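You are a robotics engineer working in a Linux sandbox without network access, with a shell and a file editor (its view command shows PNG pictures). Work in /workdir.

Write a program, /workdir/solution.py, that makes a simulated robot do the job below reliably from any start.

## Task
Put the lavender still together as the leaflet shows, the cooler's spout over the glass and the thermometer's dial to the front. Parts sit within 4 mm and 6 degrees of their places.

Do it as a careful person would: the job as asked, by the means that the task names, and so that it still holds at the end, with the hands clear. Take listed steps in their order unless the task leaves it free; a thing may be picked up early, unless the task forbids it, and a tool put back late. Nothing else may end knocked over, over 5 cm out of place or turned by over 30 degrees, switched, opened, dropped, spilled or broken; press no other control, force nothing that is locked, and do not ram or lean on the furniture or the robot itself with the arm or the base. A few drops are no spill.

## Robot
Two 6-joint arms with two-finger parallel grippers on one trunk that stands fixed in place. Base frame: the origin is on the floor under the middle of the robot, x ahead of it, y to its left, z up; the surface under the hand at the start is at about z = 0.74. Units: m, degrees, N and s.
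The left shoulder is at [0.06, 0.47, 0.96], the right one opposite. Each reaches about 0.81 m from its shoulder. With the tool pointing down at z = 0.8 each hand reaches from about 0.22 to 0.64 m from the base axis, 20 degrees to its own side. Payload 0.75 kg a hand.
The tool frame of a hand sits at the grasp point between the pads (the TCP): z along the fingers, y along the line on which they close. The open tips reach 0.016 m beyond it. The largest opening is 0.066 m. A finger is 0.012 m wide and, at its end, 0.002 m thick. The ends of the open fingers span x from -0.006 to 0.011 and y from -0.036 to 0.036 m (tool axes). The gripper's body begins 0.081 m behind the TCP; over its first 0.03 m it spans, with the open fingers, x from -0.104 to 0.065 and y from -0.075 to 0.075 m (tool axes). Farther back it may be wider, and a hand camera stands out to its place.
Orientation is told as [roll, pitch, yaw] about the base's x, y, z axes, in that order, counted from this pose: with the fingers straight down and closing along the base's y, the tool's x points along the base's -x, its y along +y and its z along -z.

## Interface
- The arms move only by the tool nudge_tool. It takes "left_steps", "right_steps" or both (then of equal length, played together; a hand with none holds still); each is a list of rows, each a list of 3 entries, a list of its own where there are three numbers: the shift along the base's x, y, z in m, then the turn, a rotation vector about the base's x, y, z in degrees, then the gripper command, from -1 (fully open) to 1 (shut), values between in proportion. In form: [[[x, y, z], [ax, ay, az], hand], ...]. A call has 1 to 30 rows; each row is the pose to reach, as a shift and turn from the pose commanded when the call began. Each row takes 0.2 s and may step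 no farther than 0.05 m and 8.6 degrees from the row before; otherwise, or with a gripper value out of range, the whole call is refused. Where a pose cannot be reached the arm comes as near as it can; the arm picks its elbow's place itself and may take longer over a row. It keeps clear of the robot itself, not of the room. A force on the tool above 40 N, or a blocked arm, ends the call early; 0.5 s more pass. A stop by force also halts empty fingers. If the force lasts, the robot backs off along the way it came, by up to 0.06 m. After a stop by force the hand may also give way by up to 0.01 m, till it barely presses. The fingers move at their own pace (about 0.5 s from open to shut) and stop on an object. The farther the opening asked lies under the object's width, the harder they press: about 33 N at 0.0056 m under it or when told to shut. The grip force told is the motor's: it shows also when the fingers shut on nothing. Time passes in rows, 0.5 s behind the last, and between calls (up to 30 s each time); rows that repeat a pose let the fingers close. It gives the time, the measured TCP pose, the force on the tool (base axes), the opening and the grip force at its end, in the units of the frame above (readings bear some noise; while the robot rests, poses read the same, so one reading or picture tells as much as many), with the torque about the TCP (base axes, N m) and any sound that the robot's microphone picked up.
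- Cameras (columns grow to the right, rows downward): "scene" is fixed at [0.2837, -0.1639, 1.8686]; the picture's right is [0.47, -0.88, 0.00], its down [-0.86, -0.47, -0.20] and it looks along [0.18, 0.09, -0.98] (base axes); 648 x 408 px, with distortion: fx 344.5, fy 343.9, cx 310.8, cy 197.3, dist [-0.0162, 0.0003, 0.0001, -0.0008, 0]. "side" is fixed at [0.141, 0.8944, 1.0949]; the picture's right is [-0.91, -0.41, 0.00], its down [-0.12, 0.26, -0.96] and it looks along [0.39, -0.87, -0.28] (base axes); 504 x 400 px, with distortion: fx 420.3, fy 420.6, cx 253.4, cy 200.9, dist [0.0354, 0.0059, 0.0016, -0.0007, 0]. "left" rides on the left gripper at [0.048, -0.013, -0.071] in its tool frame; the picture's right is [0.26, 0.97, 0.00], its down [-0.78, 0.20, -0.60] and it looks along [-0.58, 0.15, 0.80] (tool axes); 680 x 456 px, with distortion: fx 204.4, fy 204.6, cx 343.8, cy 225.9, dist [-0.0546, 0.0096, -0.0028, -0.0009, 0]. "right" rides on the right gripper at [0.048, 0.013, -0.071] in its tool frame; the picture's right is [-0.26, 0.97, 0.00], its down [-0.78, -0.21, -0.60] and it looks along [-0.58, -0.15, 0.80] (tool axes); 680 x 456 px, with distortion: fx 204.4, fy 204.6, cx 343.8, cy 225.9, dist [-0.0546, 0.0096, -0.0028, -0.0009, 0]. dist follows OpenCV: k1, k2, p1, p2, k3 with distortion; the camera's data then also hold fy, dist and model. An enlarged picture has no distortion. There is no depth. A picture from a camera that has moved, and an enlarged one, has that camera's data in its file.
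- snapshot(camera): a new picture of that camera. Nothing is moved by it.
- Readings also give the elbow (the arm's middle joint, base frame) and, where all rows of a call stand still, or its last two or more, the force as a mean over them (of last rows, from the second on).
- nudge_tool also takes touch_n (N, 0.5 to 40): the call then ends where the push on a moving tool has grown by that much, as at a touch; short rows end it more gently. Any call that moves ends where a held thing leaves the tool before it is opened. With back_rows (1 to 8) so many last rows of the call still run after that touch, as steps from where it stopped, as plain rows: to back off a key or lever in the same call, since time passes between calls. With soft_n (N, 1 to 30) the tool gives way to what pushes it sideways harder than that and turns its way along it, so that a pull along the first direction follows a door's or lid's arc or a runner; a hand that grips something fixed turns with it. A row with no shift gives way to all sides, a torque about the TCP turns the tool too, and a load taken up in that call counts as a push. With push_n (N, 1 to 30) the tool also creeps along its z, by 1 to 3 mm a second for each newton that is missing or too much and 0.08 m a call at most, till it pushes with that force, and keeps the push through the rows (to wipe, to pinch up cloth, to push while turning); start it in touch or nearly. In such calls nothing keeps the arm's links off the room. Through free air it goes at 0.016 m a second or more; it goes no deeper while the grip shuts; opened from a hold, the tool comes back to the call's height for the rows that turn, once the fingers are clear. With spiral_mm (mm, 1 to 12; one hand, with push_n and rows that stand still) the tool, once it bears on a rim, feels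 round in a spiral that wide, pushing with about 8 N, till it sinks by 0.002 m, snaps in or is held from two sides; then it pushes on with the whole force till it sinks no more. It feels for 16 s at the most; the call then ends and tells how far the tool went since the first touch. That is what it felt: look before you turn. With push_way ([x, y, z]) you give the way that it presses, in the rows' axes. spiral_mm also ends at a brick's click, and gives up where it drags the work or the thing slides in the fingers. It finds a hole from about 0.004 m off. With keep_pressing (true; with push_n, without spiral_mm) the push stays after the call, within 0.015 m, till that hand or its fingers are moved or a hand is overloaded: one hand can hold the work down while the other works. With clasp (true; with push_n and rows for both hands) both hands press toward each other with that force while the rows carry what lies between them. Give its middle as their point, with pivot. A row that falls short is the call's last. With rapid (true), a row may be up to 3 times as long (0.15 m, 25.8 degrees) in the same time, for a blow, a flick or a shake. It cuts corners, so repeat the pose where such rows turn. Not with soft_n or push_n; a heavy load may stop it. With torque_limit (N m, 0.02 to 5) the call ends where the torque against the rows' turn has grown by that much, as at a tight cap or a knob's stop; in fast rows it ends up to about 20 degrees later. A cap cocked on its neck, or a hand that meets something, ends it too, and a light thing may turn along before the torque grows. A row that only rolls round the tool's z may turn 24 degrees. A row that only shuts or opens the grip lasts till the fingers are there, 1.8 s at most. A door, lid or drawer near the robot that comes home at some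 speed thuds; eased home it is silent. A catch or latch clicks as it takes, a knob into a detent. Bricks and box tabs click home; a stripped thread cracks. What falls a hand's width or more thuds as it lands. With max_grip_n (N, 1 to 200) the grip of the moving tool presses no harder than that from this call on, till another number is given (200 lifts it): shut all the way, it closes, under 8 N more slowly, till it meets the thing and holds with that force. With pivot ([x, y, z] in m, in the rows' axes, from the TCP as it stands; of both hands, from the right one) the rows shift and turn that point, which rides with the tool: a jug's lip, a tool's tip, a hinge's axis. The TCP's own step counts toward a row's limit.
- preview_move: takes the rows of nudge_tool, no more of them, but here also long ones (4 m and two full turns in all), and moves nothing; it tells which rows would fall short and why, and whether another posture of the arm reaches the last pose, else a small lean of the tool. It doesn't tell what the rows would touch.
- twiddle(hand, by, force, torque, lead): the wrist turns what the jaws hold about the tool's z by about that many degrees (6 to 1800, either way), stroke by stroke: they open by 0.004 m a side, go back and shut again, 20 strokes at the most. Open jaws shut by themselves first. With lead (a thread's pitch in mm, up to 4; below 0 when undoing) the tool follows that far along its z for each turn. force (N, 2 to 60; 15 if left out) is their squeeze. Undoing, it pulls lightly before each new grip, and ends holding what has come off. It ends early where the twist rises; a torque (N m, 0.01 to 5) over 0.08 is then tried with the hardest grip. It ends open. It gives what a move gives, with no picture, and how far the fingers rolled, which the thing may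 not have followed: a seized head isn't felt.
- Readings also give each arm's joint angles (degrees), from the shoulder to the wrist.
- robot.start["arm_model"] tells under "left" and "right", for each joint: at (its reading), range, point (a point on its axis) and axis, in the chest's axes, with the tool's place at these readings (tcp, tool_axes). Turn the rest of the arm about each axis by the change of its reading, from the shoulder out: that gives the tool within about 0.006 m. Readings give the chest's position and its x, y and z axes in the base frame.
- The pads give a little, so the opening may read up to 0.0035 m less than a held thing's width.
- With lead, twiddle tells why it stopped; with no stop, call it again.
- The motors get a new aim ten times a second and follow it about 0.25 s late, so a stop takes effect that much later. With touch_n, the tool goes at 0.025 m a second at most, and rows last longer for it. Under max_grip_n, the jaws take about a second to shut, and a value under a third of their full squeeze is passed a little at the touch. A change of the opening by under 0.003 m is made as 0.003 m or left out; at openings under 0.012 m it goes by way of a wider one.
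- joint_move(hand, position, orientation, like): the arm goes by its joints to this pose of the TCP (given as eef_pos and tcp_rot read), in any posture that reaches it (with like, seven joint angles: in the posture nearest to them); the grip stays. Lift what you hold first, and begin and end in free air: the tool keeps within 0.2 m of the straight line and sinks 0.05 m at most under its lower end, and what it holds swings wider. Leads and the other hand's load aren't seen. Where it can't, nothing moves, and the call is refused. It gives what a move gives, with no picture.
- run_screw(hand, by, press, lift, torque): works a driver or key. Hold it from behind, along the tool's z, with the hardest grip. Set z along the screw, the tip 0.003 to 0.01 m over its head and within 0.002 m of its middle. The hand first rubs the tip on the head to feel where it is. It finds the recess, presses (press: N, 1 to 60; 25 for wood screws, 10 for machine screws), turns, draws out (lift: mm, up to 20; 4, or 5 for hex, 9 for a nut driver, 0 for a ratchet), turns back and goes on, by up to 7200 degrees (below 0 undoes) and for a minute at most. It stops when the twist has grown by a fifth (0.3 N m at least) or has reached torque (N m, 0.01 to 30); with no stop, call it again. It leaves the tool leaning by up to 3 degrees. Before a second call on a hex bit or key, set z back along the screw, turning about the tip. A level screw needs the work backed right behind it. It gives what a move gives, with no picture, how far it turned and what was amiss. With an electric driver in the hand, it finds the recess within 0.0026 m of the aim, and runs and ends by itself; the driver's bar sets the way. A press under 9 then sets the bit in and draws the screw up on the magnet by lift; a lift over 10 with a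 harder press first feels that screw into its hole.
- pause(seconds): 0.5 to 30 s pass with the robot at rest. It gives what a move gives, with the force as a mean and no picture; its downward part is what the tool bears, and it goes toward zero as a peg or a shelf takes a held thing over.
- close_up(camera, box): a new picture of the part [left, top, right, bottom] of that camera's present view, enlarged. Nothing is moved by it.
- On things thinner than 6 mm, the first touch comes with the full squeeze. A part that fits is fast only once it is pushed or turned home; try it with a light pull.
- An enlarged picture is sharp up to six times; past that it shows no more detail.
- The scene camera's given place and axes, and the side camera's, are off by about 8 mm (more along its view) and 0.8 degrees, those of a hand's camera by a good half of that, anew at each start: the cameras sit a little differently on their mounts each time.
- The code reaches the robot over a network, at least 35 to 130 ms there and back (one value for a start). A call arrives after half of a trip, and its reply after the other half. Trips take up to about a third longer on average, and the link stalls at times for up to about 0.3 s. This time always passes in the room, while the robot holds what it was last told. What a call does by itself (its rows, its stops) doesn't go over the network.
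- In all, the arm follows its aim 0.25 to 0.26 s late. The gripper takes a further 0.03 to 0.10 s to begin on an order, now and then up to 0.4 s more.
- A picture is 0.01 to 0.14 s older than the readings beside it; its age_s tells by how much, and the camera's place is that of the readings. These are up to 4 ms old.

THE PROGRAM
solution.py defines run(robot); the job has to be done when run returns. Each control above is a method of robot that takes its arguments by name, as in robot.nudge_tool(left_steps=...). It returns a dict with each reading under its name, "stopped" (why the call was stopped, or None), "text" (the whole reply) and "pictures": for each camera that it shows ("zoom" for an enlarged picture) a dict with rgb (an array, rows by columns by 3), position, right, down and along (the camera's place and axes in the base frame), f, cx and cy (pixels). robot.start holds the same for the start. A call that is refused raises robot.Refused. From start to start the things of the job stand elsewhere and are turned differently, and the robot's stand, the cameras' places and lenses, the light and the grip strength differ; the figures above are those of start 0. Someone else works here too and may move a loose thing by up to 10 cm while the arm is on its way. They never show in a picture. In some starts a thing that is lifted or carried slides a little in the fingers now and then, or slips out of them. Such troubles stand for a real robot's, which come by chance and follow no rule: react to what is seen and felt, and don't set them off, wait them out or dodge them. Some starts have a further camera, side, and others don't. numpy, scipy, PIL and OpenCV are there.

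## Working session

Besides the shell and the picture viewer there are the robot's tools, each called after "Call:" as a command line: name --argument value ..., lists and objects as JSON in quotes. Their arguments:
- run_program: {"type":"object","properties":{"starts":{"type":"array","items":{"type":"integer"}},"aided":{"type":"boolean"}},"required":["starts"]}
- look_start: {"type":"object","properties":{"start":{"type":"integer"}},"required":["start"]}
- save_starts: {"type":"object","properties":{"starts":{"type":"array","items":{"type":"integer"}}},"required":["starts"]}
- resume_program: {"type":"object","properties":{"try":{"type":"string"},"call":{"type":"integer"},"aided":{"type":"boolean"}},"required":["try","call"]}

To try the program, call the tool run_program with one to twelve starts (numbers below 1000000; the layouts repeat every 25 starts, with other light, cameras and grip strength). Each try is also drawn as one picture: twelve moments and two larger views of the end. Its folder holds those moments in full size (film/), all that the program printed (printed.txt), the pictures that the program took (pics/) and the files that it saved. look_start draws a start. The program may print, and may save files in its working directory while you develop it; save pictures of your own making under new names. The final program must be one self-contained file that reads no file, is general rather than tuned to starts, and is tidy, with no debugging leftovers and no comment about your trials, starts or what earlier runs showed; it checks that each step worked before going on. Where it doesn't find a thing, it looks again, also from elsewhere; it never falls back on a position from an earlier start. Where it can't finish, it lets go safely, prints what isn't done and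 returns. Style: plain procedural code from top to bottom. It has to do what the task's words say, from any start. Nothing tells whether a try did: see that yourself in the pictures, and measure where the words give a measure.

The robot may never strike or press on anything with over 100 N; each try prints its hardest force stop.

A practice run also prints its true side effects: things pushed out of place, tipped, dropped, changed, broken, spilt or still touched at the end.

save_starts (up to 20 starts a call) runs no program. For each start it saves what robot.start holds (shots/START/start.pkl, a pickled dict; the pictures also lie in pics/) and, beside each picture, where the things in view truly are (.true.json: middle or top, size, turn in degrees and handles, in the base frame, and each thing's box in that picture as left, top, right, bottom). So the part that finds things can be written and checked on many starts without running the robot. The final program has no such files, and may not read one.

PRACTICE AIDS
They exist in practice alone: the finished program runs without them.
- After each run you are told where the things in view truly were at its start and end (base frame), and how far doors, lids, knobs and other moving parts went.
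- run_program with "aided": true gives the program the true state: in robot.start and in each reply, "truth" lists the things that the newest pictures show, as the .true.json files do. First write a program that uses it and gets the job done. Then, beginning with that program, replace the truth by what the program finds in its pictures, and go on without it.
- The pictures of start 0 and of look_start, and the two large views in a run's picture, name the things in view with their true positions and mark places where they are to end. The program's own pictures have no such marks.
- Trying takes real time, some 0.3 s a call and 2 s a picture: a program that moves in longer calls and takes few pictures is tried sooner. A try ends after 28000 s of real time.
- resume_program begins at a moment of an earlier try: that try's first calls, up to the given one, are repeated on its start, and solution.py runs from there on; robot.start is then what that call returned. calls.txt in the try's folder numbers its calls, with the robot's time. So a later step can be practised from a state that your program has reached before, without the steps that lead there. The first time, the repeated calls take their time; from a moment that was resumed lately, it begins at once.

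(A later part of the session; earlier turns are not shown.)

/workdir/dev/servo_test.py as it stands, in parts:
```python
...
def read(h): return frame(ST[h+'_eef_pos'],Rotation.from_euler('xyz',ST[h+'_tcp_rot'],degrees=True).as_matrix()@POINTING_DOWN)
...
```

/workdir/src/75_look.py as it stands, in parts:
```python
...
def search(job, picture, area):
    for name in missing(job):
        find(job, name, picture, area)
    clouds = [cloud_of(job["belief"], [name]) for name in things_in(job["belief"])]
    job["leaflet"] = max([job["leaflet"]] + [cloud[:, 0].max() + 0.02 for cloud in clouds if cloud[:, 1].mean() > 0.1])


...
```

Call:
run_program --starts '[118,119,120,121,122,123,124,125,126,127,135,140]' --aided false

```text
start 118: the program ran to its end; ended at 1052 s after 587 calls; force stops 0; side effects: none; picture: runs/038_start118/film.png
truly, at the start (base frame, m): spirit burner middle [0.674, 0.417, 0.761], turned -122.0 degrees; stove ring middle [0.431, 0.434, 0.769], turned -108.0 degrees; still pot middle [0.445, 0.267, 0.784], turned 10.0 degrees; still column middle [0.547, 0.392, 0.765], turned -96.0 degrees; lavender sieve middle [0.473, -0.363, 0.771], turned -81.0 degrees; onion dome middle [0.65, 0.231, 0.783], turned -66.0 degrees; catch glass middle [0.62, -0.407, 0.766], turned -88.0 degrees; cooler pedestal middle [0.552, -0.33, 0.777], turned -86.0 degrees; cooler bucket middle [0.518, -0.233, 0.782], turned -95.0 degrees; cooling coil middle [0.334, -0.313, 0.792], turned -110.0 degrees; swan neck pipe middle [0.763, -0.292, 0.821], turned -59.0 degrees; dial thermometer middle [0.696, -0.179, 0.788], turned -59.0 degrees
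truly, at the end (base frame, m): spirit burner middle [0.53, 0.084, 0.777], turned -132.0 degrees; stove ring middle [0.531, 0.085, 0.785], turned -90.0 degrees; still pot middle [0.531, 0.085, 0.85], turned 90.0 degrees; still column middle [0.531, 0.085, 0.911], turned -86.0 degrees; lavender sieve middle [0.531, 0.085, 0.926], turned -41.0 degrees; onion dome middle [0.531, 0.085, 0.971], turned -66.0 degrees; catch glass middle [0.468, -0.084, 0.782], turned -77.0 degrees; cooler pedestal middle [0.531, -0.085, 0.793], turned -85.0 degrees; cooler bucket middle [0.52, -0.084, 0.867], turned -90.0 degrees; cooling coil middle [0.532, -0.085, 0.887], turned -88.0 degrees; swan neck pipe middle [0.532, 0.0, 0.994], turned -90.0 degrees; dial thermometer middle [0.532, 0.086, 1.057], turned -89.0 degrees
The still is put together.

start 119: the program ran to its end; ended at 1124 s after 653 calls; force stops 0; side effects: none; picture: runs/038_start119/film.png
truly, at the start (base frame, m): spirit burner middle [0.595, 0.274, 0.761], turned -76.0 degrees; stove ring middle [0.336, 0.406, 0.769], turned -98.0 degrees; still pot middle [0.437, 0.23, 0.784], turned 6.0 degrees; still column middle [0.6, 0.419, 0.765], turned -128.0 degrees; lavender sieve middle [0.504, -0.386, 0.771], turned -101.0 degrees; onion dome middle [0.707, 0.14, 0.783], turned -109.0 degrees; catch glass middle [0.612, -0.455, 0.766], turned -91.0 degrees; cooler pedestal middle [0.594, -0.369, 0.777], turned -65.0 degrees; cooler bucket middle [0.562, -0.238, 0.782], turned -93.0 degrees; cooling coil middle [0.444, -0.251, 0.792], turned -73.0 degrees; swan neck pipe middle [0.742, -0.278, 0.821], turned -61.0 degrees; dial thermometer middle [0.679, -0.163, 0.788], turned -61.0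 degrees; pipe rest middle [0.734, -0.262, 0.79], turned -61.0 degrees
truly, at the end (base frame, m): spirit burner middle [0.531, 0.084, 0.777], turned -76.0 degrees; stove ring middle [0.531, 0.084, 0.785], turned -31.0 degrees; still pot middle [0.531, 0.084, 0.85], turned 90.0 degrees; still column middle [0.531, 0.084, 0.911], turned -124.0 degrees; lavender sieve middle [0.53, 0.084, 0.926], turned -56.0 degrees; onion dome middle [0.53, 0.083, 0.971], turned -99.0 degrees; catch glass middle [0.469, -0.084, 0.782], turned -84.0 degrees; cooler pedestal middle [0.531, -0.085, 0.793], turned -55.0 degrees; cooler bucket middle [0.521, -0.085, 0.867], turned -90.0 degrees; cooling coil middle [0.532, -0.086, 0.887], turned -91.0 degrees; swan neck pipe middle [0.531, -0.001, 0.994], turned -90.0 degrees; dial thermometer middle [0.531, 0.084, 1.056], turned -91.0 degrees
Mishap: the glass is not where it should be
Mishap: the stove slipped out of the fingers
The still is put together.

start 120: the program ran to its end; ended at 1009 s after 577 calls; force stops 0; side effects: none; picture: runs/038_start120/film.png
truly, at the start (base frame, m): spirit burner middle [0.686, 0.393, 0.761], turned -127.0 degrees; stove ring middle [0.382, 0.431, 0.769], turned -107.0 degrees; still pot middle [0.383, 0.266, 0.784], turned 1.0 degrees; still column middle [0.532, 0.412, 0.765], turned -100.0 degrees; lavender sieve middle [0.483, -0.456, 0.771], turned -120.0 degrees; onion dome middle [0.543, 0.25, 0.783], turned -124.0 degrees; catch glass middle [0.607, -0.406, 0.766], turned -93.0 degrees; cooler pedestal middle [0.591, -0.303, 0.777], turned -61.0 degrees; cooler bucket middle [0.368, -0.203, 0.782], turned -76.0 degrees; cooling coil middle [0.428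, -0.335, 0.792], turned -123.0 degrees; swan neck pipe middle [0.727, -0.302, 0.821], turned -69.0 degrees; dial thermometer middle [0.68, -0.18, 0.788], turned -69.0 degrees; pipe rest middle [0.721, -0.286, 0.79], turned -69.0 degrees
truly, at the end (base frame, m): spirit burner middle [0.531, 0.084, 0.777], turned -137.0 degrees; stove ring middle [0.531, 0.084, 0.785], turned -90.0 degrees; still pot middle [0.53, 0.085, 0.85], turned 90.0 degrees; still column middle [0.53, 0.085, 0.911], turned -90.0 degrees; lavender sieve middle [0.53, 0.085, 0.926], turned -80.0 degrees; onion dome middle [0.53, 0.086, 0.971], turned -104.0 degrees; catch glass middle [0.468, -0.084, 0.782], turned -83.0 degrees; cooler pedestal middle [0.53, -0.084, 0.793], turned -61.0 degrees; cooler bucket middle [0.519, -0.085, 0.867], turned -90.0 degrees; cooling coil middle [0.529, -0.085, 0.887], turned -90.0 degrees; swan neck pipe middle [0.53, 0.0, 0.994], turned -91.0 degrees; dial thermometer middle [0.531, 0.085, 1.056], turned -90.0 degrees
The still is put together.

start 121: the program ran to its end; ended at 990 s after 598 calls; force stops 0; side effects: none; picture: runs/038_start121/film.png
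truly, at the start (base frame, m): spirit burner middle [0.671, 0.407, 0.761], turned -119.0 degrees; stove ring middle [0.407, 0.407, 0.769], turned -111.0 degrees; still pot middle [0.38, 0.245, 0.784], turned 31.0 degrees; still column middle [0.585, 0.396, 0.765], turned -71.0 degrees; lavender sieve middle [0.414, -0.433, 0.771], turned -126.0 degrees; onion dome middle [0.636, 0.274, 0.783], turned -79.0 degrees; catch glass middle [0.624, -0.451, 0.766], turned -102.0 degrees; cooler pedestal middle [0.544, -0.277, 0.777], turned -84.0 degrees; cooler bucket middle [0.432, -0.256, 0.782], turned -95.0 degrees; cooling coil middle [0.327, -0.374, 0.792], turned -61.0 degrees; swan neck pipe middle [0.714, -0.29, 0.821], turned -103.0 degrees; dial thermometer middle [0.743, -0.163, 0.788], turned -103.0 degrees
truly, at the end (base frame, m): spirit burner middle [0.531, 0.085, 0.777], turned -147.0 degrees; stove ring middle [0.53, 0.084, 0.785], turned -90.0 degrees; still pot middle [0.531, 0.084, 0.85], turned 90.0 degrees; still column middle [0.53, 0.084, 0.911], turned -62.0 degrees; lavender sieve middle [0.528, 0.084, 0.926], turned -96.0 degrees; onion dome middle [0.53, 0.085, 0.971], turned -69.0 degrees; catch glass middle [0.468, -0.084, 0.782], turned -92.0 degrees; cooler pedestal middle [0.53, -0.085, 0.793], turned -74.0 degrees; cooler bucket middle [0.519, -0.085, 0.867], turned -90.0 degrees; cooling coil middle [0.53, -0.084, 0.887], turned -92.0 degrees; swan neck pipe middle [0.53, 0.0, 0.994], turned -90.0 degrees; dial thermometer middle [0.53, 0.086, 1.057], turned -90.0 degrees
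The still is put together.

start 122: the program ran to its end; ended at 1030 s after 619 calls; force stops 0; side effects: none; picture: runs/038_start122/film.png
truly, at the start (base frame, m): spirit burner middle [0.66, 0.389, 0.761], turned -92.0 degrees; stove ring middle [0.441, 0.415, 0.769], turned -85.0 degrees; still pot middle [0.375, 0.261, 0.784], turned 20.0 degrees; still column middle [0.534, 0.285, 0.765], turned -73.0 degrees; lavender sieve middle [0.518, -0.49, 0.771], turned -100.0 degrees; onion dome middle [0.65, 0.275, 0.783], turned -117.0 degrees; catch glass middle [0.543, -0.373, 0.766], turned -122.0 degrees; cooler pedestal middle [0.412, -0.324, 0.777], turned -86.0 degrees; cooler bucket middle [0.578, -0.241, 0.782], turned -72.0 degrees; cooling coil middle [0.325, -0.372, 0.792], turned -66.0 degrees; swan neck pipe middle [0.783, -0.268, 0.821], turned -71.0 degrees; dial thermometer middle [0.74, -0.144, 0.788], turned -71.0 degrees
truly, at the end (base frame, m): spirit burner middle [0.53, 0.085, 0.777], turned -102.0 degrees; stove ring middle [0.53, 0.086, 0.785], turned -89.0 degrees; still pot middle [0.53, 0.086, 0.85], turned 94.0 degrees; still column middle [0.53, 0.087, 0.911], turned -59.0 degrees; lavender sieve middle [0.531, 0.087, 0.926], turned -49.0 degrees; onion dome middle [0.53, 0.087, 0.971], turned -116.0 degrees; catch glass middle [0.469, -0.084, 0.782], turned -112.0 degrees; cooler pedestal middle [0.531, -0.085, 0.793], turned -107.0 degrees; cooler bucket middle [0.521, -0.085, 0.867], turned -90.0 degrees; cooling coil middle [0.531, -0.084, 0.887], turned 180.0 degrees; swan neck pipe middle [0.531, 0.001, 0.994], turned -90.0 degrees; dial thermometer middle [0.531, 0.086, 1.057], turned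 -90.0 degrees
The still is put together.

start 123: the program ran to its end; ended at 963 s after 560 calls; force stops 0; side effects: none; picture: runs/038_start123/film.png
truly, at the start (base frame, m): spirit burner middle [0.711, 0.407, 0.761], turned -79.0 degrees; stove ring middle [0.46, 0.387, 0.769], turned -82.0 degrees; still pot middle [0.371, 0.243, 0.784], turned 14.0 degrees; still column middle [0.563, 0.392, 0.765], turned -96.0 degrees; lavender sieve middle [0.464, -0.45, 0.771], turned -61.0 degrees; onion dome middle [0.61, 0.286, 0.783], turned -59.0 degrees; catch glass middle [0.483, -0.341, 0.766], turned -117.0 degrees; cooler pedestal middle [0.572, -0.373, 0.777], turned -75.0 degrees; cooler bucket middle [0.4, -0.229, 0.782], turned -90.0 degrees; cooling coil middle [0.367, -0.333, 0.792], turned -100.0 degrees; swan neck pipe middle [0.703, -0.353, 0.821], turned -79.0 degrees; dial thermometer middle [0.677, -0.224, 0.788], turned -79.0 degrees
truly, at the end (base frame, m): spirit burner middle [0.531, 0.085, 0.777], turned -98.0 degrees; stove ring middle [0.53, 0.085, 0.785], turned -90.0 degrees; still pot middle [0.531, 0.085, 0.85], turned 90.0 degrees; still column middle [0.53, 0.085, 0.911], turned -86.0 degrees; lavender sieve middle [0.53, 0.085, 0.926], turned -15.0 degrees; onion dome middle [0.531, 0.085, 0.971], turned -48.0 degrees; catch glass middle [0.468, -0.085, 0.782], turned -101.0 degrees; cooler pedestal middle [0.531, -0.085, 0.793], turned -64.0 degrees; cooler bucket middle [0.52, -0.084, 0.867], turned -90.0 degrees; cooling coil middle [0.53, -0.084, 0.887], turned -99.0 degrees; swan neck pipe middle [0.531, 0.001, 0.994], turned -90.0 degrees; dial thermometer middle [0.532, 0.086, 1.057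], turned -90.0 degrees
The still is put together.

start 124: the program ran to its end; ended at 1023 s after 592 calls; force stops 0; side effects: none; picture: runs/038_start124/film.png
truly, at the start (base frame, m): spirit burner middle [0.657, 0.403, 0.761], turned -78.0 degrees; stove ring middle [0.372, 0.388, 0.769], turned -60.0 degrees; still pot middle [0.341, 0.221, 0.784], turned -31.0 degrees; still column middle [0.525, 0.439, 0.765], turned -109.0 degrees; lavender sieve middle [0.404, -0.475, 0.771], turned -63.0 degrees; onion dome middle [0.538, 0.259, 0.783], turned -87.0 degrees; catch glass middle [0.561, -0.371, 0.766], turned -94.0 degrees; cooler pedestal middle [0.479, -0.337, 0.777], turned -52.0 degrees; cooler bucket middle [0.548, -0.232, 0.782], turned -95.0 degrees; cooling coil middle [0.328, -0.336, 0.792], turned -99.0 degrees; swan neck pipe middle [0.693, -0.367, 0.821], turned -110.0 degrees; dial thermometer middle [0.738, -0.244, 0.788], turned -110.0 degrees
truly, at the end (base frame, m): spirit burner middle [0.531, 0.084, 0.777], turned -97.0 degrees; stove ring middle [0.531, 0.084, 0.785], turned -30.0 degrees; still pot middle [0.531, 0.085, 0.85], turned -90.0 degrees; still column middle [0.53, 0.085, 0.911], turned -99.0 degrees; lavender sieve middle [0.53, 0.085, 0.926], turned -50.0 degrees; onion dome middle [0.53, 0.086, 0.971], turned -56.0 degrees; catch glass middle [0.468, -0.085, 0.782], turned -84.0 degrees; cooler pedestal middle [0.53, -0.085, 0.793], turned -62.0 degrees; cooler bucket middle [0.52, -0.084, 0.867], turned -90.0 degrees; cooling coil middle [0.531, -0.083, 0.887], turned -97.0 degrees; swan neck pipe middle [0.531, 0.002, 0.994], turned -90.0 degrees; dial thermometer middle [0.531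, 0.087, 1.057], turned -90.0 degrees
Mishap: the sieve is not where it should be
The still is put together.

start 125: the program ran to its end; ended at 962 s after 577 calls; force stops 0; side effects: none; picture: runs/038_start125/film.png
truly, at the start (base frame, m): spirit burner middle [0.653, 0.38, 0.761], turned -104.0 degrees; stove ring middle [0.403, 0.441, 0.769], turned -100.0 degrees; still pot middle [0.421, 0.23, 0.784], turned 3.0 degrees; still column middle [0.548, 0.336, 0.765], turned -92.0 degrees; lavender sieve middle [0.439, -0.481, 0.771], turned -122.0 degrees; onion dome middle [0.619, 0.237, 0.783], turned -111.0 degrees; catch glass middle [0.573, -0.423, 0.766], turned -92.0 degrees; cooler pedestal middle [0.454, -0.355, 0.777], turned -90.0 degrees; cooler bucket middle [0.485, -0.253, 0.782], turned -93.0 degrees; cooling coil middle [0.375, -0.304, 0.792], turned -88.0 degrees; swan neck pipe middle [0.667, -0.373, 0.821], turned -98.0 degrees; dial thermometer middle [0.687, -0.243, 0.788], turned -98.0 degrees
truly, at the end (base frame, m): spirit burner middle [0.531, 0.085, 0.777], turned -103.0 degrees; stove ring middle [0.531, 0.084, 0.785], turned -90.0 degrees; still pot middle [0.532, 0.084, 0.85], turned 90.0 degrees; still column middle [0.532, 0.085, 0.911], turned -77.0 degrees; lavender sieve middle [0.531, 0.087, 0.926], turned -77.0 degrees; onion dome middle [0.531, 0.086, 0.971], turned -101.0 degrees; catch glass middle [0.469, -0.084, 0.782], turned -82.0 degrees; cooler pedestal middle [0.531, -0.085, 0.793], turned -109.0 degrees; cooler bucket middle [0.519, -0.085, 0.867], turned -90.0 degrees; cooling coil middle [0.531, -0.084, 0.887], turned -92.0 degrees; swan neck pipe middle [0.531, 0.0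, 0.994], turned -90.0 degrees; dial thermometer middle [0.531, 0.085, 1.057], turned -90.0 degrees
The still is put together.

start 126: the program ran to its end; ended at 972 s after 547 calls; force stops 0; side effects: none; picture: runs/038_start126/film.png
truly, at the start (base frame, m): spirit burner middle [0.675, 0.41, 0.761], turned -86.0 degrees; stove ring middle [0.437, 0.422, 0.769], turned -115.0 degrees; still pot middle [0.399, 0.226, 0.784], turned 3.0 degrees; still column middle [0.589, 0.417, 0.765], turned -90.0 degrees; lavender sieve middle [0.446, -0.442, 0.771], turned -67.0 degrees; onion dome middle [0.571, 0.262, 0.783], turned -54.0 degrees; catch glass middle [0.581, -0.367, 0.766], turned -112.0 degrees; cooler pedestal middle [0.46, -0.353, 0.777], turned -77.0 degrees; cooler bucket middle [0.534, -0.252, 0.782], turned -84.0 degrees; cooling coil middle [0.413, -0.245, 0.792], turned -123.0 degrees; swan neck pipe middle [0.722, -0.334, 0.821], turned -112.0 degrees; dial thermometer middle [0.771, -0.212, 0.788], turned -112.0 degrees
truly, at the end (base frame, m): spirit burner middle [0.53, 0.085, 0.777], turned -106.0 degrees; stove ring middle [0.53, 0.085, 0.785], turned -90.0 degrees; still pot middle [0.531, 0.084, 0.85], turned 90.0 degrees; still column middle [0.53, 0.084, 0.911], turned -90.0 degrees; lavender sieve middle [0.53, 0.084, 0.926], turned -20.0 degrees; onion dome middle [0.531, 0.084, 0.971], turned -35.0 degrees; catch glass middle [0.468, -0.085, 0.782], turned -102.0 degrees; cooler pedestal middle [0.53, -0.085, 0.793], turned -87.0 degrees; cooler bucket middle [0.52, -0.085, 0.867], turned -90.0 degrees; cooling coil middle [0.531, -0.085, 0.887], turned -89.0 degrees; swan neck pipe middle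 [0.531, -0.001, 0.994], turned -89.0 degrees; dial thermometer middle [0.531, 0.085, 1.057], turned -90.0 degrees
The still is put together.

start 127: the program ran to its end; ended at 963 s after 554 calls; force stops 0; side effects: none; picture: runs/038_start127/film.png
truly, at the start (base frame, m): spirit burner middle [0.649, 0.378, 0.761], turned -94.0 degrees; stove ring middle [0.458, 0.429, 0.769], turned -57.0 degrees; still pot middle [0.493, 0.238, 0.784], turned 3.0 degrees; still column middle [0.571, 0.413, 0.765], turned -93.0 degrees; lavender sieve middle [0.37, -0.458, 0.771], turned -86.0 degrees; onion dome middle [0.657, 0.19, 0.783], turned -120.0 degrees; catch glass middle [0.594, -0.433, 0.766], turned -79.0 degrees; cooler pedestal middle [0.48, -0.365, 0.777], turned -82.0 degrees; cooler bucket middle [0.507, -0.246, 0.782], turned -98.0 degrees; cooling coil middle [0.365, -0.312, 0.792], turned -89.0 degrees; swan neck pipe middle [0.696, -0.373, 0.821], turned -99.0 degrees; dial thermometer middle [0.716, -0.244, 0.788], turned -99.0 degrees
truly, at the end (base frame, m): spirit burner middle [0.531, 0.084, 0.777], turned -134.0 degrees; stove ring middle [0.531, 0.085, 0.785], turned -30.0 degrees; still pot middle [0.53, 0.085, 0.85], turned -90.0 degrees; still column middle [0.531, 0.085, 0.911], turned -83.0 degrees; lavender sieve middle [0.53, 0.085, 0.926], turned -58.0 degrees; onion dome middle [0.532, 0.085, 0.971], turned -131.0 degrees; catch glass middle [0.469, -0.083, 0.782], turned -69.0 degrees; cooler pedestal middle [0.53, -0.085, 0.793], turned -92.0 degrees; cooler bucket middle [0.521, -0.085, 0.867], turned -89.0 degrees; cooling coil middle [0.531, -0.084, 0.887], turned -92.0 degrees; swan neck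 pipe middle [0.532, 0.0, 0.994], turned -90.0 degrees; dial thermometer middle [0.532, 0.085, 1.057], turned -89.0 degrees
The still is put together.

start 135: the program ran to its end; ended at 1040 s after 585 calls; force stops 0; side effects: none; picture: runs/038_start135/film.png
truly, at the start (base frame, m): spirit burner middle [0.678, 0.329, 0.761], turned -108.0 degrees; stove ring middle [0.396, 0.414, 0.769], turned -85.0 degrees; still pot middle [0.388, 0.243, 0.784], turned 15.0 degrees; still column middle [0.552, 0.391, 0.765], turned -75.0 degrees; lavender sieve middle [0.452, -0.377, 0.771], turned -77.0 degrees; onion dome middle [0.562, 0.28, 0.783], turned -66.0 degrees; catch glass middle [0.578, -0.425, 0.766], turned -97.0 degrees; cooler pedestal middle [0.583, -0.304, 0.777], turned -122.0 degrees; cooler bucket middle [0.412, -0.241, 0.782], turned -110.0 degrees; cooling coil middle [0.36, -0.353, 0.792], turned -64.0 degrees; swan neck pipe middle [0.683, -0.255, 0.821], turned -94.0 degrees; dial thermometer middle [0.692, -0.125, 0.788], turned -94.0 degrees; pipe rest middle [0.684, -0.238, 0.79], turned -94.0 degrees
truly, at the end (base frame, m): spirit burner middle [0.53, 0.085, 0.777], turned -117.0 degrees; stove ring middle [0.53, 0.084, 0.785], turned -90.0 degrees; still pot middle [0.53, 0.085, 0.85], turned 90.0 degrees; still column middle [0.529, 0.085, 0.911], turned -64.0 degrees; onion dome middle [0.53, 0.085, 0.971], turned -44.0 degrees; catch glass middle [0.469, -0.084, 0.782], turned -86.0 degrees; cooler pedestal middle [0.529, -0.085, 0.793], turned -103.0 degrees; cooler bucket middle [0.518, -0.085, 0.867], turned -90.0 degrees; cooling coil middle [0.528, -0.085, 0.887], turned -81.0 degrees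; swan neck pipe middle [0.529, 0.0, 0.994], turned -91.0 degrees; dial thermometer middle [0.53, 0.085, 1.057], turned -90.0 degrees
Mishap: the pedestal is no longer where it was
The still is put together.

start 140: the program ran to its end; ended at 1533 s after 934 calls; force stops 0; side effects: none; picture: runs/038_start140/film.png
truly, at the start (base frame, m): spirit burner middle [0.689, 0.309, 0.761], turned -72.0 degrees; stove ring middle [0.338, 0.422, 0.769], turned -59.0 degrees; still pot middle [0.369, 0.229, 0.784], turned 38.0 degrees; still column middle [0.511, 0.377, 0.765], turned -115.0 degrees; lavender sieve middle [0.451, -0.482, 0.771], turned -109.0 degrees; onion dome middle [0.544, 0.26, 0.783], turned -111.0 degrees; catch glass middle [0.63, -0.471, 0.766], turned -69.0 degrees; cooler pedestal middle [0.626, -0.365, 0.777], turned -73.0 degrees; cooler bucket middle [0.596, -0.242, 0.782], turned -61.0 degrees; cooling coil middle [0.4, -0.299, 0.792], turned -66.0 degrees; swan neck pipe middle [0.716, -0.272, 0.821], turned -89.0 degrees; dial thermometer middle [0.714, -0.141, 0.788], turned -89.0 degrees
truly, at the end (base frame, m): spirit burner middle [0.531, 0.084, 0.777], turned -78.0 degrees; stove ring middle [0.53, 0.085, 0.785], turned -30.0 degrees; still pot middle [0.531, 0.085, 0.85], turned 91.0 degrees; still column middle [0.531, 0.085, 0.911], turned -101.0 degrees; lavender sieve middle [0.532, 0.085, 0.926], turned -60.0 degrees; onion dome middle [0.531, 0.085, 0.971], turned 154.0 degrees; catch glass middle [0.468, -0.085, 0.782], turned -60.0 degrees; cooler pedestal middle [0.53, -0.084, 0.793], turned -60.0 degrees; cooler bucket middle [0.52, -0.084, 0.867], turned -90.0 degrees; cooling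 coil middle [0.531, -0.084, 0.887], turned -91.0 degrees; swan neck pipe middle [0.531, 0.001, 0.994], turned -90.0 degrees; dial thermometer middle [0.531, 0.085, 1.057], turned -91.0 degrees
Mishap: the dome slipped out of the fingers
The still is put together.
```

```bash
cd /workdir; for d in runs/02[3789]_start* runs/032_start*; do python3 - $d <<'E'
import sys,re
d=sys.argv[1]
try: L=open(d+'/log.txt').read().split('\n')
except: sys.exit()
out=[]
for l in L:
    m=re.search(r'(read_turn |find coil True )?coil at \[\s*(\S+)\s+(\S+)\s+(\S+)\s*\] tilt (\S+) yaw (\S+) \| est-true.* tilt (\S+) yaw (\S+)',l)
    if m and float(m[5])<10: out.append(('R' if m[1] and m[1][0]=='r' else 'F' if m[1] else '')+'%d'%((float(m[6])-float(m[8])+180)%360-180))
if out: print(d[5:],' '.join(out[:14]))
E
done
```

```text
023_start30 F69 R3 3 3 3 2 2 2 2 1 1
023_start33 F121 R0 1 1 2 3 4 4 4 3 3
023_start39 F52 R-3 -3 -3 -3 -3 -2 -2 -2 -2 0
023_start40 F-10 R-5 -4 -4 -3 -2 -2 -1 -2 0 2 2 1 1
023_start41 F-30 R-3 -3 -3 -3 -3 -2 -2 -2 -2 -2
023_start42 F11 R-11 -10 -9 -8 -5 -4 -3 -3 -3 -1
023_start44 F31 R-2 -3 -2 -2 -2 -2 -1 -1 -1 0
023_start45 F63 R1 1 1 0 0 -1 0 0 0 0
023_start46 F5 R1 2 2 1 2 2 3 3 3 3
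023_start48 F-2 R-1 -1 0 0 1 2 3 2 2 1
023_start49 F31 R1 1 1 2 3 4 4 5 5 5
023_start61 F47 R0 0 0 0 -1 -1 0 0 0 0
027_start62 F8 R3 3 3 3 2 2 2 2 1 2
027_start63 F30 R1 1 1 1 0 0 1 1 1 0
027_start64 F2 R-4 -3 -3 -3 -1 0 1 1 3 3 3 4 3
027_start65 F13 R-3 -3 -3 -2 -1 -1 0 0 1 1 1 1 1
027_start66 F0 R-3 -2 -2 -2 -2 -2 -1 0 -1 -2
027_start67 F4 R-1 -1 0 0 0 0 2 2 1 1 1 R-1 -1
027_start68 F-10 R1 1 1 1 1 1 1 4 3 3 2 2 2
027_start69 F-1 R-2 -2 -2 -2 -2 -1 -1 -1 -1 -2
027_start70 F29 R3 2 2 2 1 1 1 1 2 2 2 R-1 0
027_start71 F2 R0 0 0 0 1 1 1 2 2 1
027_start72 F26 R0 0 0 0 1 1 1 1 1 1 -1 R-1 -1
027_start73 F38 R2 2 2 2 3 3 F22 F11 R0 1 1 1 2
028_start74 F-33 R2 2 2 2 4 4 4 4 4 3 1 1 1
028_start75 F17 R0 1 1 1 3 2 2 2 2 4 2 2 1
028_start76 F43 R0 0 0 0 0 -1 -1 0 -1 0
028_start77 F23 R0 0 0 1 1 2 -3 -3 -3 -2 R0 1 1
028_start78 F25 R1 1 1 0 F11 F25 R0 0 0 0 0 -1 -1
028_start79 F4 R-1 0 0 0 0 0 1 2 2 7 10 R1 1
028_start80 F31
028_start81 F19 R0 0 1 1 2 2 20 20 19 20 21 R2 2
028_start82 F36 R-2 -1 -2 -2 -2 -2 -2 -2 -1 1
028_start83 F8 R-2 -1 -1 0 1 1 -2 -2 -1 -1 0 R3 3
028_start84 F31 R2 3 3 4 4 4 6 7 8 7 3 3 3
028_start85 F29 R-1 0 0 0 1 1 3 3 2 4
029_start86 F8 R2 2 2 2 0 1 -177 -177 -177 -179 -178 -178 -179
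029_start87 F-9 R2 2 2 2 1 1 8 8 8 8 8 R1 1
029_start88 F12 R-1 -1 -1 -1 -1 -2 2 2 3 4 4 R-1 -1
029_start89 F25 R-1 -1 0 -1 -1 0 F27 F11 R-2 -1 -1 -1 -1
032_start110 F28 R6 6 6 5 4 7 7 6 6 6
032_start28 F62 R3 3 3 3 2 1 1 2 1 3
032_start86 F8 R1 1 1 1 0 0 0 0 0 0
032_start90 F35
```

```bash
cd /workdir && python3 -c "
from PIL import Image, ImageDraw
import glob,os
fs=sorted(glob.glob('runs/038_start135/film/*.png'));print([os.path.basename(f) for f in fs])
ps=sorted(glob.glob('runs/038_start135/pics/*.png'))
print(len(ps),' '.join(os.path.basename(p)[:-4] for p in ps[-135:-75]))"
```

```text
['00_0s.png', '01_46s.png', '02_98s.png', '03_155s.png', '04_216s.png', '05_316s.png', '06_466s.png', '07_596s.png', '08_658s.png', '09_769s.png', '10_914s.png', '11_1040s.png']
319 359_zoom 360_right 361_zoom 362_right 364_right 367_right 370_right 372_right 373_zoom 374_right 375_zoom 379_right 380_zoom 382_right 383_zoom 386_right 387_zoom 388_scene 390_zoom 391_right 392_zoom 393_right 395_right 398_right 401_right 403_right 405_right 408_right 410_right 413_right 414_scene 417_scene 418_zoom 419_zoom 420_zoom 422_right 423_zoom 424_zoom 425_zoom 428_left 430_left 432_left 436_left 438_left 439_zoom 440_left 441_zoom 444_left 445_zoom 450_left 451_zoom 455_left 456_zoom 457_scene 459_left 461_left 464_left 467_left 469_left 470_zoom
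```

```bash
cd /workdir; wc -l src/*; cat src/75_look.py
```

```text
    73 src/00_head.py
    85 src/10_shapes.py
   166 src/20_mesh.py
   159 src/30_match.py
    83 src/40_arm.py
   347 src/50_belief.py
   231 src/60_plan.py
   154 src/70_move.py
   324 src/75_look.py
   230 src/80_handle.py
   182 src/85_job.py
    14 src/90_run.py
  2048 total


# ---------------------------------------------------------------- looking

GOOD_FIT, FAIR_FIT, POOR_FIT, NO_FIT, UNLIKELY = 0.45, 0.35, 0.3, 0.2, 0.05
ON_REST = {"pipe": frame(), "dial": frame((0, 0.046, 0))}
SEARCH_ORDER = ["board", "rest", "pot", "bucket", "dome", "stove", "pedestal", "coil", "column", "burner", "sieve",
                "glass"]
VIEWS = [(0.4, 0.12, 1.05, -25, 5), (0.4, 0.32, 1.0, 10, 15), (0.52, 0.25, 1.0, -70, 25), (0.45, 0.1, 0.97, -10, 20)]


def picture_of(job, camera, around=None):
    """A new picture; an enlarged one of the given points, where they are in view."""
    picture = None
    if around is not None:
        lens = job["lenses"][camera]
        local = apply(inverse(pose_of(job["belief"], camera + " camera")), around)
        pixels, size = project(lens, local), np.array(lens["rgb"].shape[1::-1])
        half = max(*(np.ptp(pixels, axis=0) / size / 2 * 1.15), 1 / 12) * size
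        low = np.clip((pixels.min(0) + pixels.max(0)) / 2 - half, 0, np.maximum(size - 2 * half, 0))
        if half[0] < 0.45 * size[0] and local[:, 2].min() > 0.02:
            box = np.r_[low, low + 2 * half].astype(int).tolist()
            picture = job["robot"].close_up(camera=camera, box=box)["pictures"]["zoom"]
    picture = picture or job["robot"].snapshot(camera=camera)["pictures"][camera]
    if camera not in job["colours"]:
        job["colours"][camera] = colour_table(colour_cast(job["lenses"][camera]))
    return prepare(dict(picture, camera=camera), job["colours"][camera])


def surroundings(belief, names, margin):
    points = cloud_of(belief, names)[::10]
    return np.r_[points - (margin, 0, 0), points + (margin, 0, 0), points - (0, margin, 0), points + (0, margin, 0)]


def overview(job, area=WORK_AREA):
    return picture_of(job, "scene", np.array(list(product(*area.T, [TABLE]))))


def resting_attitudes(name):
    """The poses in which a part can lie on the table when it has fallen over, with its centre over the origin."""
    centre = centre_of(name, np.eye(4))
    hull = ConvexHull(MESHES[name]["points"] - centre)
    normals, heights = hull.equations[:, :3], -hull.equations[:, 3]
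    rocked = unit(normals[:, None] + np.array(list(product((-0.25, 0, 0.25), repeat=3))))
    balanced = (heights[:, None] * normals @ normals.T - heights).max(1) < 0.0005
    stable = np.flatnonzero(balanced & ((rocked @ hull.points[hull.vertices].T).max(-1).min(1) > heights - 0.0006))
    told_by = slice(0, 3) if name in ("pipe", "dial") else slice(2, 3)
    downs, attitudes = [-UP] * (name not in ("pipe", "dial")), []
    for k in stable[np.argsort(heights[stable])]:
        down = normals[k]
        if all(np.abs(down - other)[told_by].max() > 0.25 for other in downs):
            axes = Rotation.align_vectors([-UP], [down])[0].as_matrix()
            downs.append(down)
            attitudes.append(frame(heights[k] * UP - axes @ centre, axes))
    return attitudes


def attitudes_of(name, fallen):
    """The poses about the origin in which to look for a thing."""
    yaws = frame(axes=about("z", np.arange(0, 360, 10 if name in ("board", "rest", "pipe") else 20) * DEG))
    if name in ("board", "rest"):
        return list(yaws @ frame(-middle_of(name, np.eye(4)) * (1, 1, 0)))
    attitudes = [] if name in ("pipe", "dial") else [frame()]
    for attitude in resting_attitudes(name) if fallen else []:
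        attitudes += [attitude] if attitude[2, 2] < -0.99 else list(yaws @ attitude)
    return attitudes


def with_riders(belief, names):
    """The belief with the named parts at their places on the pipe rest."""
    for name in names:
        play_in_socket = spread((0.6, 0.6, 0.2), (0.4, 0.4, 4 if name == "dial" else 0.3))
        belief = with_frame(belief, name, ON_REST[name], play_in_socket, "rest")
    return belief


def sockets_of(job, name):
    """The poses off the table in which a part that was let go may have come to rest."""
    known, sockets = things_in(job["belief"]), []
    if name in STEPS and STEPS[name][0] in known and (name != "pipe" or "coil" in known):
        sockets.append(seat_of(job, name).pose)
    if name in ON_REST and "rest" in known:
        sockets.append(pose_of(job["belief"], "rest") @ ON_REST[name])
    return sockets


def laid_on(belief, picture, names, poses):
    """The beliefs that come of fitting a thing and its riders from each of these poses, the best first."""
    guesses = [fitted(with_riders(with_sighting(belief, picture, names[0], pose), names[1:]), [picture], names)
               for pose in poses]
    return [trial for trial, _ in sorted(guesses, key=lambda guess: -fit_of(guess[1], names, 5))]


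def lookalikes(belief, picture, name, centre):
    """The resting poses in which a thing's centre would show in the picture where this point does."""
    ray = pose_of(belief, picture["camera"] + " camera")[:3, 3] - centre
    poses = []
    for attitude in attitudes_of(name, True):
        shift = centre - centre_of(name, attitude)
        poses.append(on_ground(belief, picture, name, shifted(attitude, shift + ray * (TABLE - shift[2]) / ray[2])))
    return [pose for pose in poses if not overlaps(belief, name, pose)]


def likely_poses(belief, picture, name, fallen, area):
    """A few upright and a few lying poses in which a thing matches the picture's colours."""
    poses = []
    for _, pose in best_places(belief, picture, name, attitudes_of(name, fallen), area):
        pose = on_ground(belief, picture, name, pose)
        alike = [other for other in poses if (other[2, 2] > 0.99) == (pose[2, 2] > 0.99)]
        if len(alike) < (4 if pose[2, 2] > 0.99 else 8) and not overlaps(belief, name, pose) \
                and all(np.abs(pose - other).max() > 0.025 for other in alike):
            poses.append(pose)
    if name in ("board", "rest"):
        poses += [pose @ frame(2 * middle_of(name, np.eye(4)) * (1, 1, 0), about("z", np.pi)) for pose in poses]
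    return poses


def find(job, name, picture, area):
    """Searches a picture for a thing and checks the likeliest places closely; tells whether it was found."""
    names, fallen = [name] + job["on rest"] * (name == "rest"), name in job["touched"]
    belief, sockets = without(job["belief"], *names), sockets_of(job, name) if fallen else []
    trials = laid_on(belief, picture, names, sockets + likely_poses(belief, picture, name, fallen, area))
    lying = [trial for trial in trials if not is_upright(trial, name)]
    spots = [middle_of(name, pose_of(trial, name)) for trial in lying]
    elsewhere = [trial for trial, spot in zip(lying, spots) if np.linalg.norm(spot - spots[0]) > 0.04]
    best = POOR_FIT
    for trial in [trial for trial in trials if is_upright(trial, name)][:2] + lying[:1] + elsewhere[:1]:
        close = picture_of(job, picture["camera"], surroundings(trial, [name], 0.03))
        if not is_upright(trial, name):
            poses = lookalikes(belief, close, name, centre_of(name, pose_of(trial, name)))
            trial = laid_on(belief, close, names, [pose_of(other, name) for other in lying] + poses)[0]
        trial, fits = fitted(loosened(trial, name, spread((1.5, 1.5, 0), 0)), [close], names)
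        upright = is_upright(trial, name)
        if name in ("pot", "bucket", "stove", "coil") or name == "dial" and upright:
            trial = (best_screwed if name == "coil" and not upright else best_turned)(trial, close, name)
            trial, fits = fitted(loosened(trial, name, spread(0, (0, 0, 4))), [close], names)
        fit, worth = (fit_of(fits, names, few) - UNLIKELY * (not upright) for few in (2, 20))
        if fit > GOOD_FIT and worth > best:
            job["belief"], best = trial, worth
    return best > POOR_FIT


def look(job, camera, around=None, but=None):
    """Takes a picture and learns from all that fits it, but for the named thing."""
    picture, belief = picture_of(job, camera, around), job["belief"]
    trial, fits = fitted(belief, [picture], [name for name in things_in(belief) if name not in with_load(belief, but)])
    sound = [name for name in fits if fits[name][1] > POOR_FIT]
    job["belief"] = trial if len(sound) == len(fits) else fitted(belief, [picture], sound)[0]
    return picture


def fitted_swung(belief, pictures, name, slack):
    """Lays a held part on the pictures from each angle by which it may have swung round the pads; the best fit."""
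    names, pads, guesses = with_load(belief, name), pose_of(belief, belief["parent"][name]) @ frame(PAD), []
    for angle in np.arange(-60, 61, 12) * DEG:
        swung = frame(PAD, about("y", angle)) @ frame(-PAD) @ belief["value"][name]
        trial = dict(belief, value={**belief["value"], name: swung})
        for part in (1.5, 1, 0.3):
            trial, fits = fitted(loosened(trial, name, slack * part, pads), pictures, names)
        guesses.append((trial, fits))
    return max(guesses, key=lambda guess: fit_of(guess[1], names, 20))


def refind(job, pictures, name, slack):
    """Lays a thing on the pictures, close to its believed pose or else off by about slack; tells whether it fits."""
    belief, names = job["belief"], with_load(job["belief"], name)
    held = name in job["held"].values()
    pivot = pose_of(belief, belief["parent"][name]) @ frame(PAD) if held else \
        frame(middle_of(name, pose_of(belief, name)))
    near, far = (fitted(loosened(belief, name, slack * part, pivot), pictures, names) for part in (1 / 6, 1))
    trial, fits = far if fit_of(far[1], names) > max(fit_of(near[1], names) + UNLIKELY, POOR_FIT) else near
    if held and fit_of(fits, names) < GOOD_FIT:
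        swung = fitted_swung(belief, pictures, name, slack)
        trial, fits = swung if fit_of(swung[1], names) > GOOD_FIT + 2 * UNLIKELY else (trial, fits)
    if fit_of(fits, names) > FAIR_FIT:
        job["belief"] = trial
    return fit_of(fits, names) > FAIR_FIT


def go_to_view(job, hand, view):
    x, y, z, azimuth, tilt = view
    side = 1 if hand == "left" else -1
    travel(job, hand, joints_for(hand, frame((x, side * y, z), aimed(side * azimuth * DEG, tilt * DEG))))


def get_to_know(job, hand):
    """Looks at the table from a few sides, to learn how this arm and its camera differ from their readings."""
    for view, opening in zip(VIEWS, (0.066, 0.02, 0.04, 0.066)):
        job["opening"][hand] = opening
        go_to_view(job, hand, view)
        picture = picture_of(job, hand)
        job["belief"] = fitted(job["belief"], [picture], [f"{hand} finger {side}" for side in FINGER_MESHES])[0]
        job["belief"] = fitted(job["belief"], [picture], things_in(job["belief"]))[0]
    park(job, hand)


def missing(job):
    return [name for name in SEARCH_ORDER + ["pipe", "dial"]
            if name not in job["belief"]["value"] and name not in job["on rest"]]


def area_around(point, radius):
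    return np.clip([point[:2] - radius, point[:2] + radius], *WORK_AREA)


def search(job, picture, area):
    for name in missing(job):
        find(job, name, picture, area)
    clouds = [cloud_of(job["belief"], [name]) for name in things_in(job["belief"])]
    job["leaflet"] = max([job["leaflet"]] + [cloud[:, 0].max() + 0.02 for cloud in clouds if cloud[:, 1].mean() > 0.1])


def search_from_above(job):
    """Searches the whole table, and then one enlarged part of it after another."""
    middles = np.array(list(product((0.39, 0.69), (-0.45, -0.15, 0.15, 0.45))))
    for area in [WORK_AREA] + [area_around(middle, 0.19) for middle in middles]:
        if missing(job):
            search(job, overview(job, area), area)


def go_to_see(job, point):
    """Brings the camera that gets there best near to a point; tells which one that is."""
    axes = aimed(np.arange(-90, 91, 30) * DEG, 10 * DEG)
    backs = np.array([0.17, 0.24, 0.31])[:, None]
    tools = frame(point - backs[..., None] * (axes @ (-0.4, 0, 0.92)), axes)
    costs = np.array([station_cost(job, hand, room_without(job, None), tools, FULL_OPENING, 0, 0) + 15 * backs
                      for hand in HANDS])
    side, *choice = np.unravel_index(costs.argmin(), costs.shape)
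    travel(job, HANDS[side], joints_to_reach(job["belief"], HANDS[side], tools[tuple(choice)]))
    return HANDS[side]


def fitted_at(belief, pictures, name, yaw):
    """Lays a thing on the pictures, starting from this turn; gives what that is worth, the belief and the fit."""
    belief = with_turn(belief, name, yaw - yaw_of(pose_of(belief, name)))
    belief, fits = fitted(loosened(belief, name, spread((1, 1, 0.5), (0, 0, 8))), pictures, [name])
    count, quality = fits.get(name, (0, 0))
    return count * (quality - POOR_FIT), belief, quality


def all_round(job, names, but=None):
    """Pictures of these things from both parked hands and from above."""
    stand_clear(job)
    return [look(job, camera, surroundings(job["belief"], names, 0.03), but) for camera in HANDS + ("scene",)]


def look_over(job):
    """Gives up the seated parts that are no longer where they were put; the stove's bars hide the burner."""
    names = [name for name in job["done"] if name != "burner"]
    fits = fitted(job["belief"], all_round(job, names), names)[1] if names else {}
    for name, (count, quality) in fits.items():
        if count > 25 and quality < NO_FIT:
            forget(job, name)


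def read_turn(job, name):
    """Tries a nearly round part at every turn against the views from all round."""
    pictures = all_round(job, [name], name)
    trials = [fitted_at(job["belief"], pictures, name, yaw) for yaw in turns_of(name)]
    _, trial, quality = max(trials, key=lambda entry: entry[0])
    for _ in range(6):
        _, trial, quality = fitted_at(job["belief"], pictures, name, yaw_of(pose_of(trial, name)))
    if quality > FAIR_FIT:
        job["belief"] = trial


def search_with_hands(job):
    """Looks for what the scene camera does not show from one place after another."""
    for hand in HANDS:
        for x, y, _, azimuth, tilt in VIEWS:
            if missing(job):
                go_to_view(job, hand, (x - 0.07, y, 1.14, azimuth, tilt + 10))
                search(job, look(job, hand), area_around(pose_of(job["belief"], hand + " tool")[:3, 3], 0.3))
        park(job, hand)


def loose_things(job):
    return [name for name in things_in(job["belief"])
            if name not in ["board"] + job["done"] + job["on rest"] and not burden_of(job, name)]


def is_gone(belief, pictures, name, least):
    """Whether the pictures show a thing's place, and the thing fits there less well than this."""
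    names = with_load(belief, name)
    fits = fitted(loosened(belief, name, spread((1.5, 1.5, 0), 0)), pictures, names)[1]
    return fit_of(fits, names) < least and sum(count for count, _ in fits.values()) > 15


def check_neighbours(job, name):
    """Makes sure that nothing around a part was moved while the hand came; a neighbour is doubted only once."""
    belief, place = job["belief"], pose_of(job["belief"], name)[:3, 3]
    near = [other for other in loose_things(job) if other != name and (name, other) not in job["doubted"]
            and np.linalg.norm(cloud_of(belief, [other]) - place, axis=1).min() < 0.3]
    pictures = [picture_of(job, camera, surroundings(belief, near, 0.02)) for camera in HANDS + ("scene",) if near]
    for other in near:
        if is_gone(belief, pictures, other, POOR_FIT):
            job["doubted"].add((name, other))
            forget(job, other)
            raise Mishap(f"the {other} is no longer where it was")


def take_stock(job, needed):
    """Checks from above that the loose things are where they were, and looks for those that are not. What is not
    found upright is next sought lying as well; if it is not needed yet, it may wait for its cover to be taken off."""
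    picture = overview(job)
    for name in loose_things(job):
        if is_gone(job["belief"], [picture], name, FAIR_FIT):
            forget(job, name)
    lost = missing(job)
    if not lost:
        return
    stand_clear(job)
    search_from_above(job)
    for name in lost:
        if name in job["touched"] and name not in missing(job):
            place = middle_of(name, pose_of(job["belief"], name))
            hand = go_to_see(job, place)
            if not find(job, name, look(job, hand), area_around(place, 0.04)):
                forget(job, name)
            park(job, hand)
    search_with_hands(job)
    if set(missing(job)) - job["touched"] or set(needed) - set(things_in(job["belief"])):
        job["touched"].update(set(missing(job)) & set(STEPS))
        raise Mishap("could not find the " + " and the ".join(missing(job)))
```

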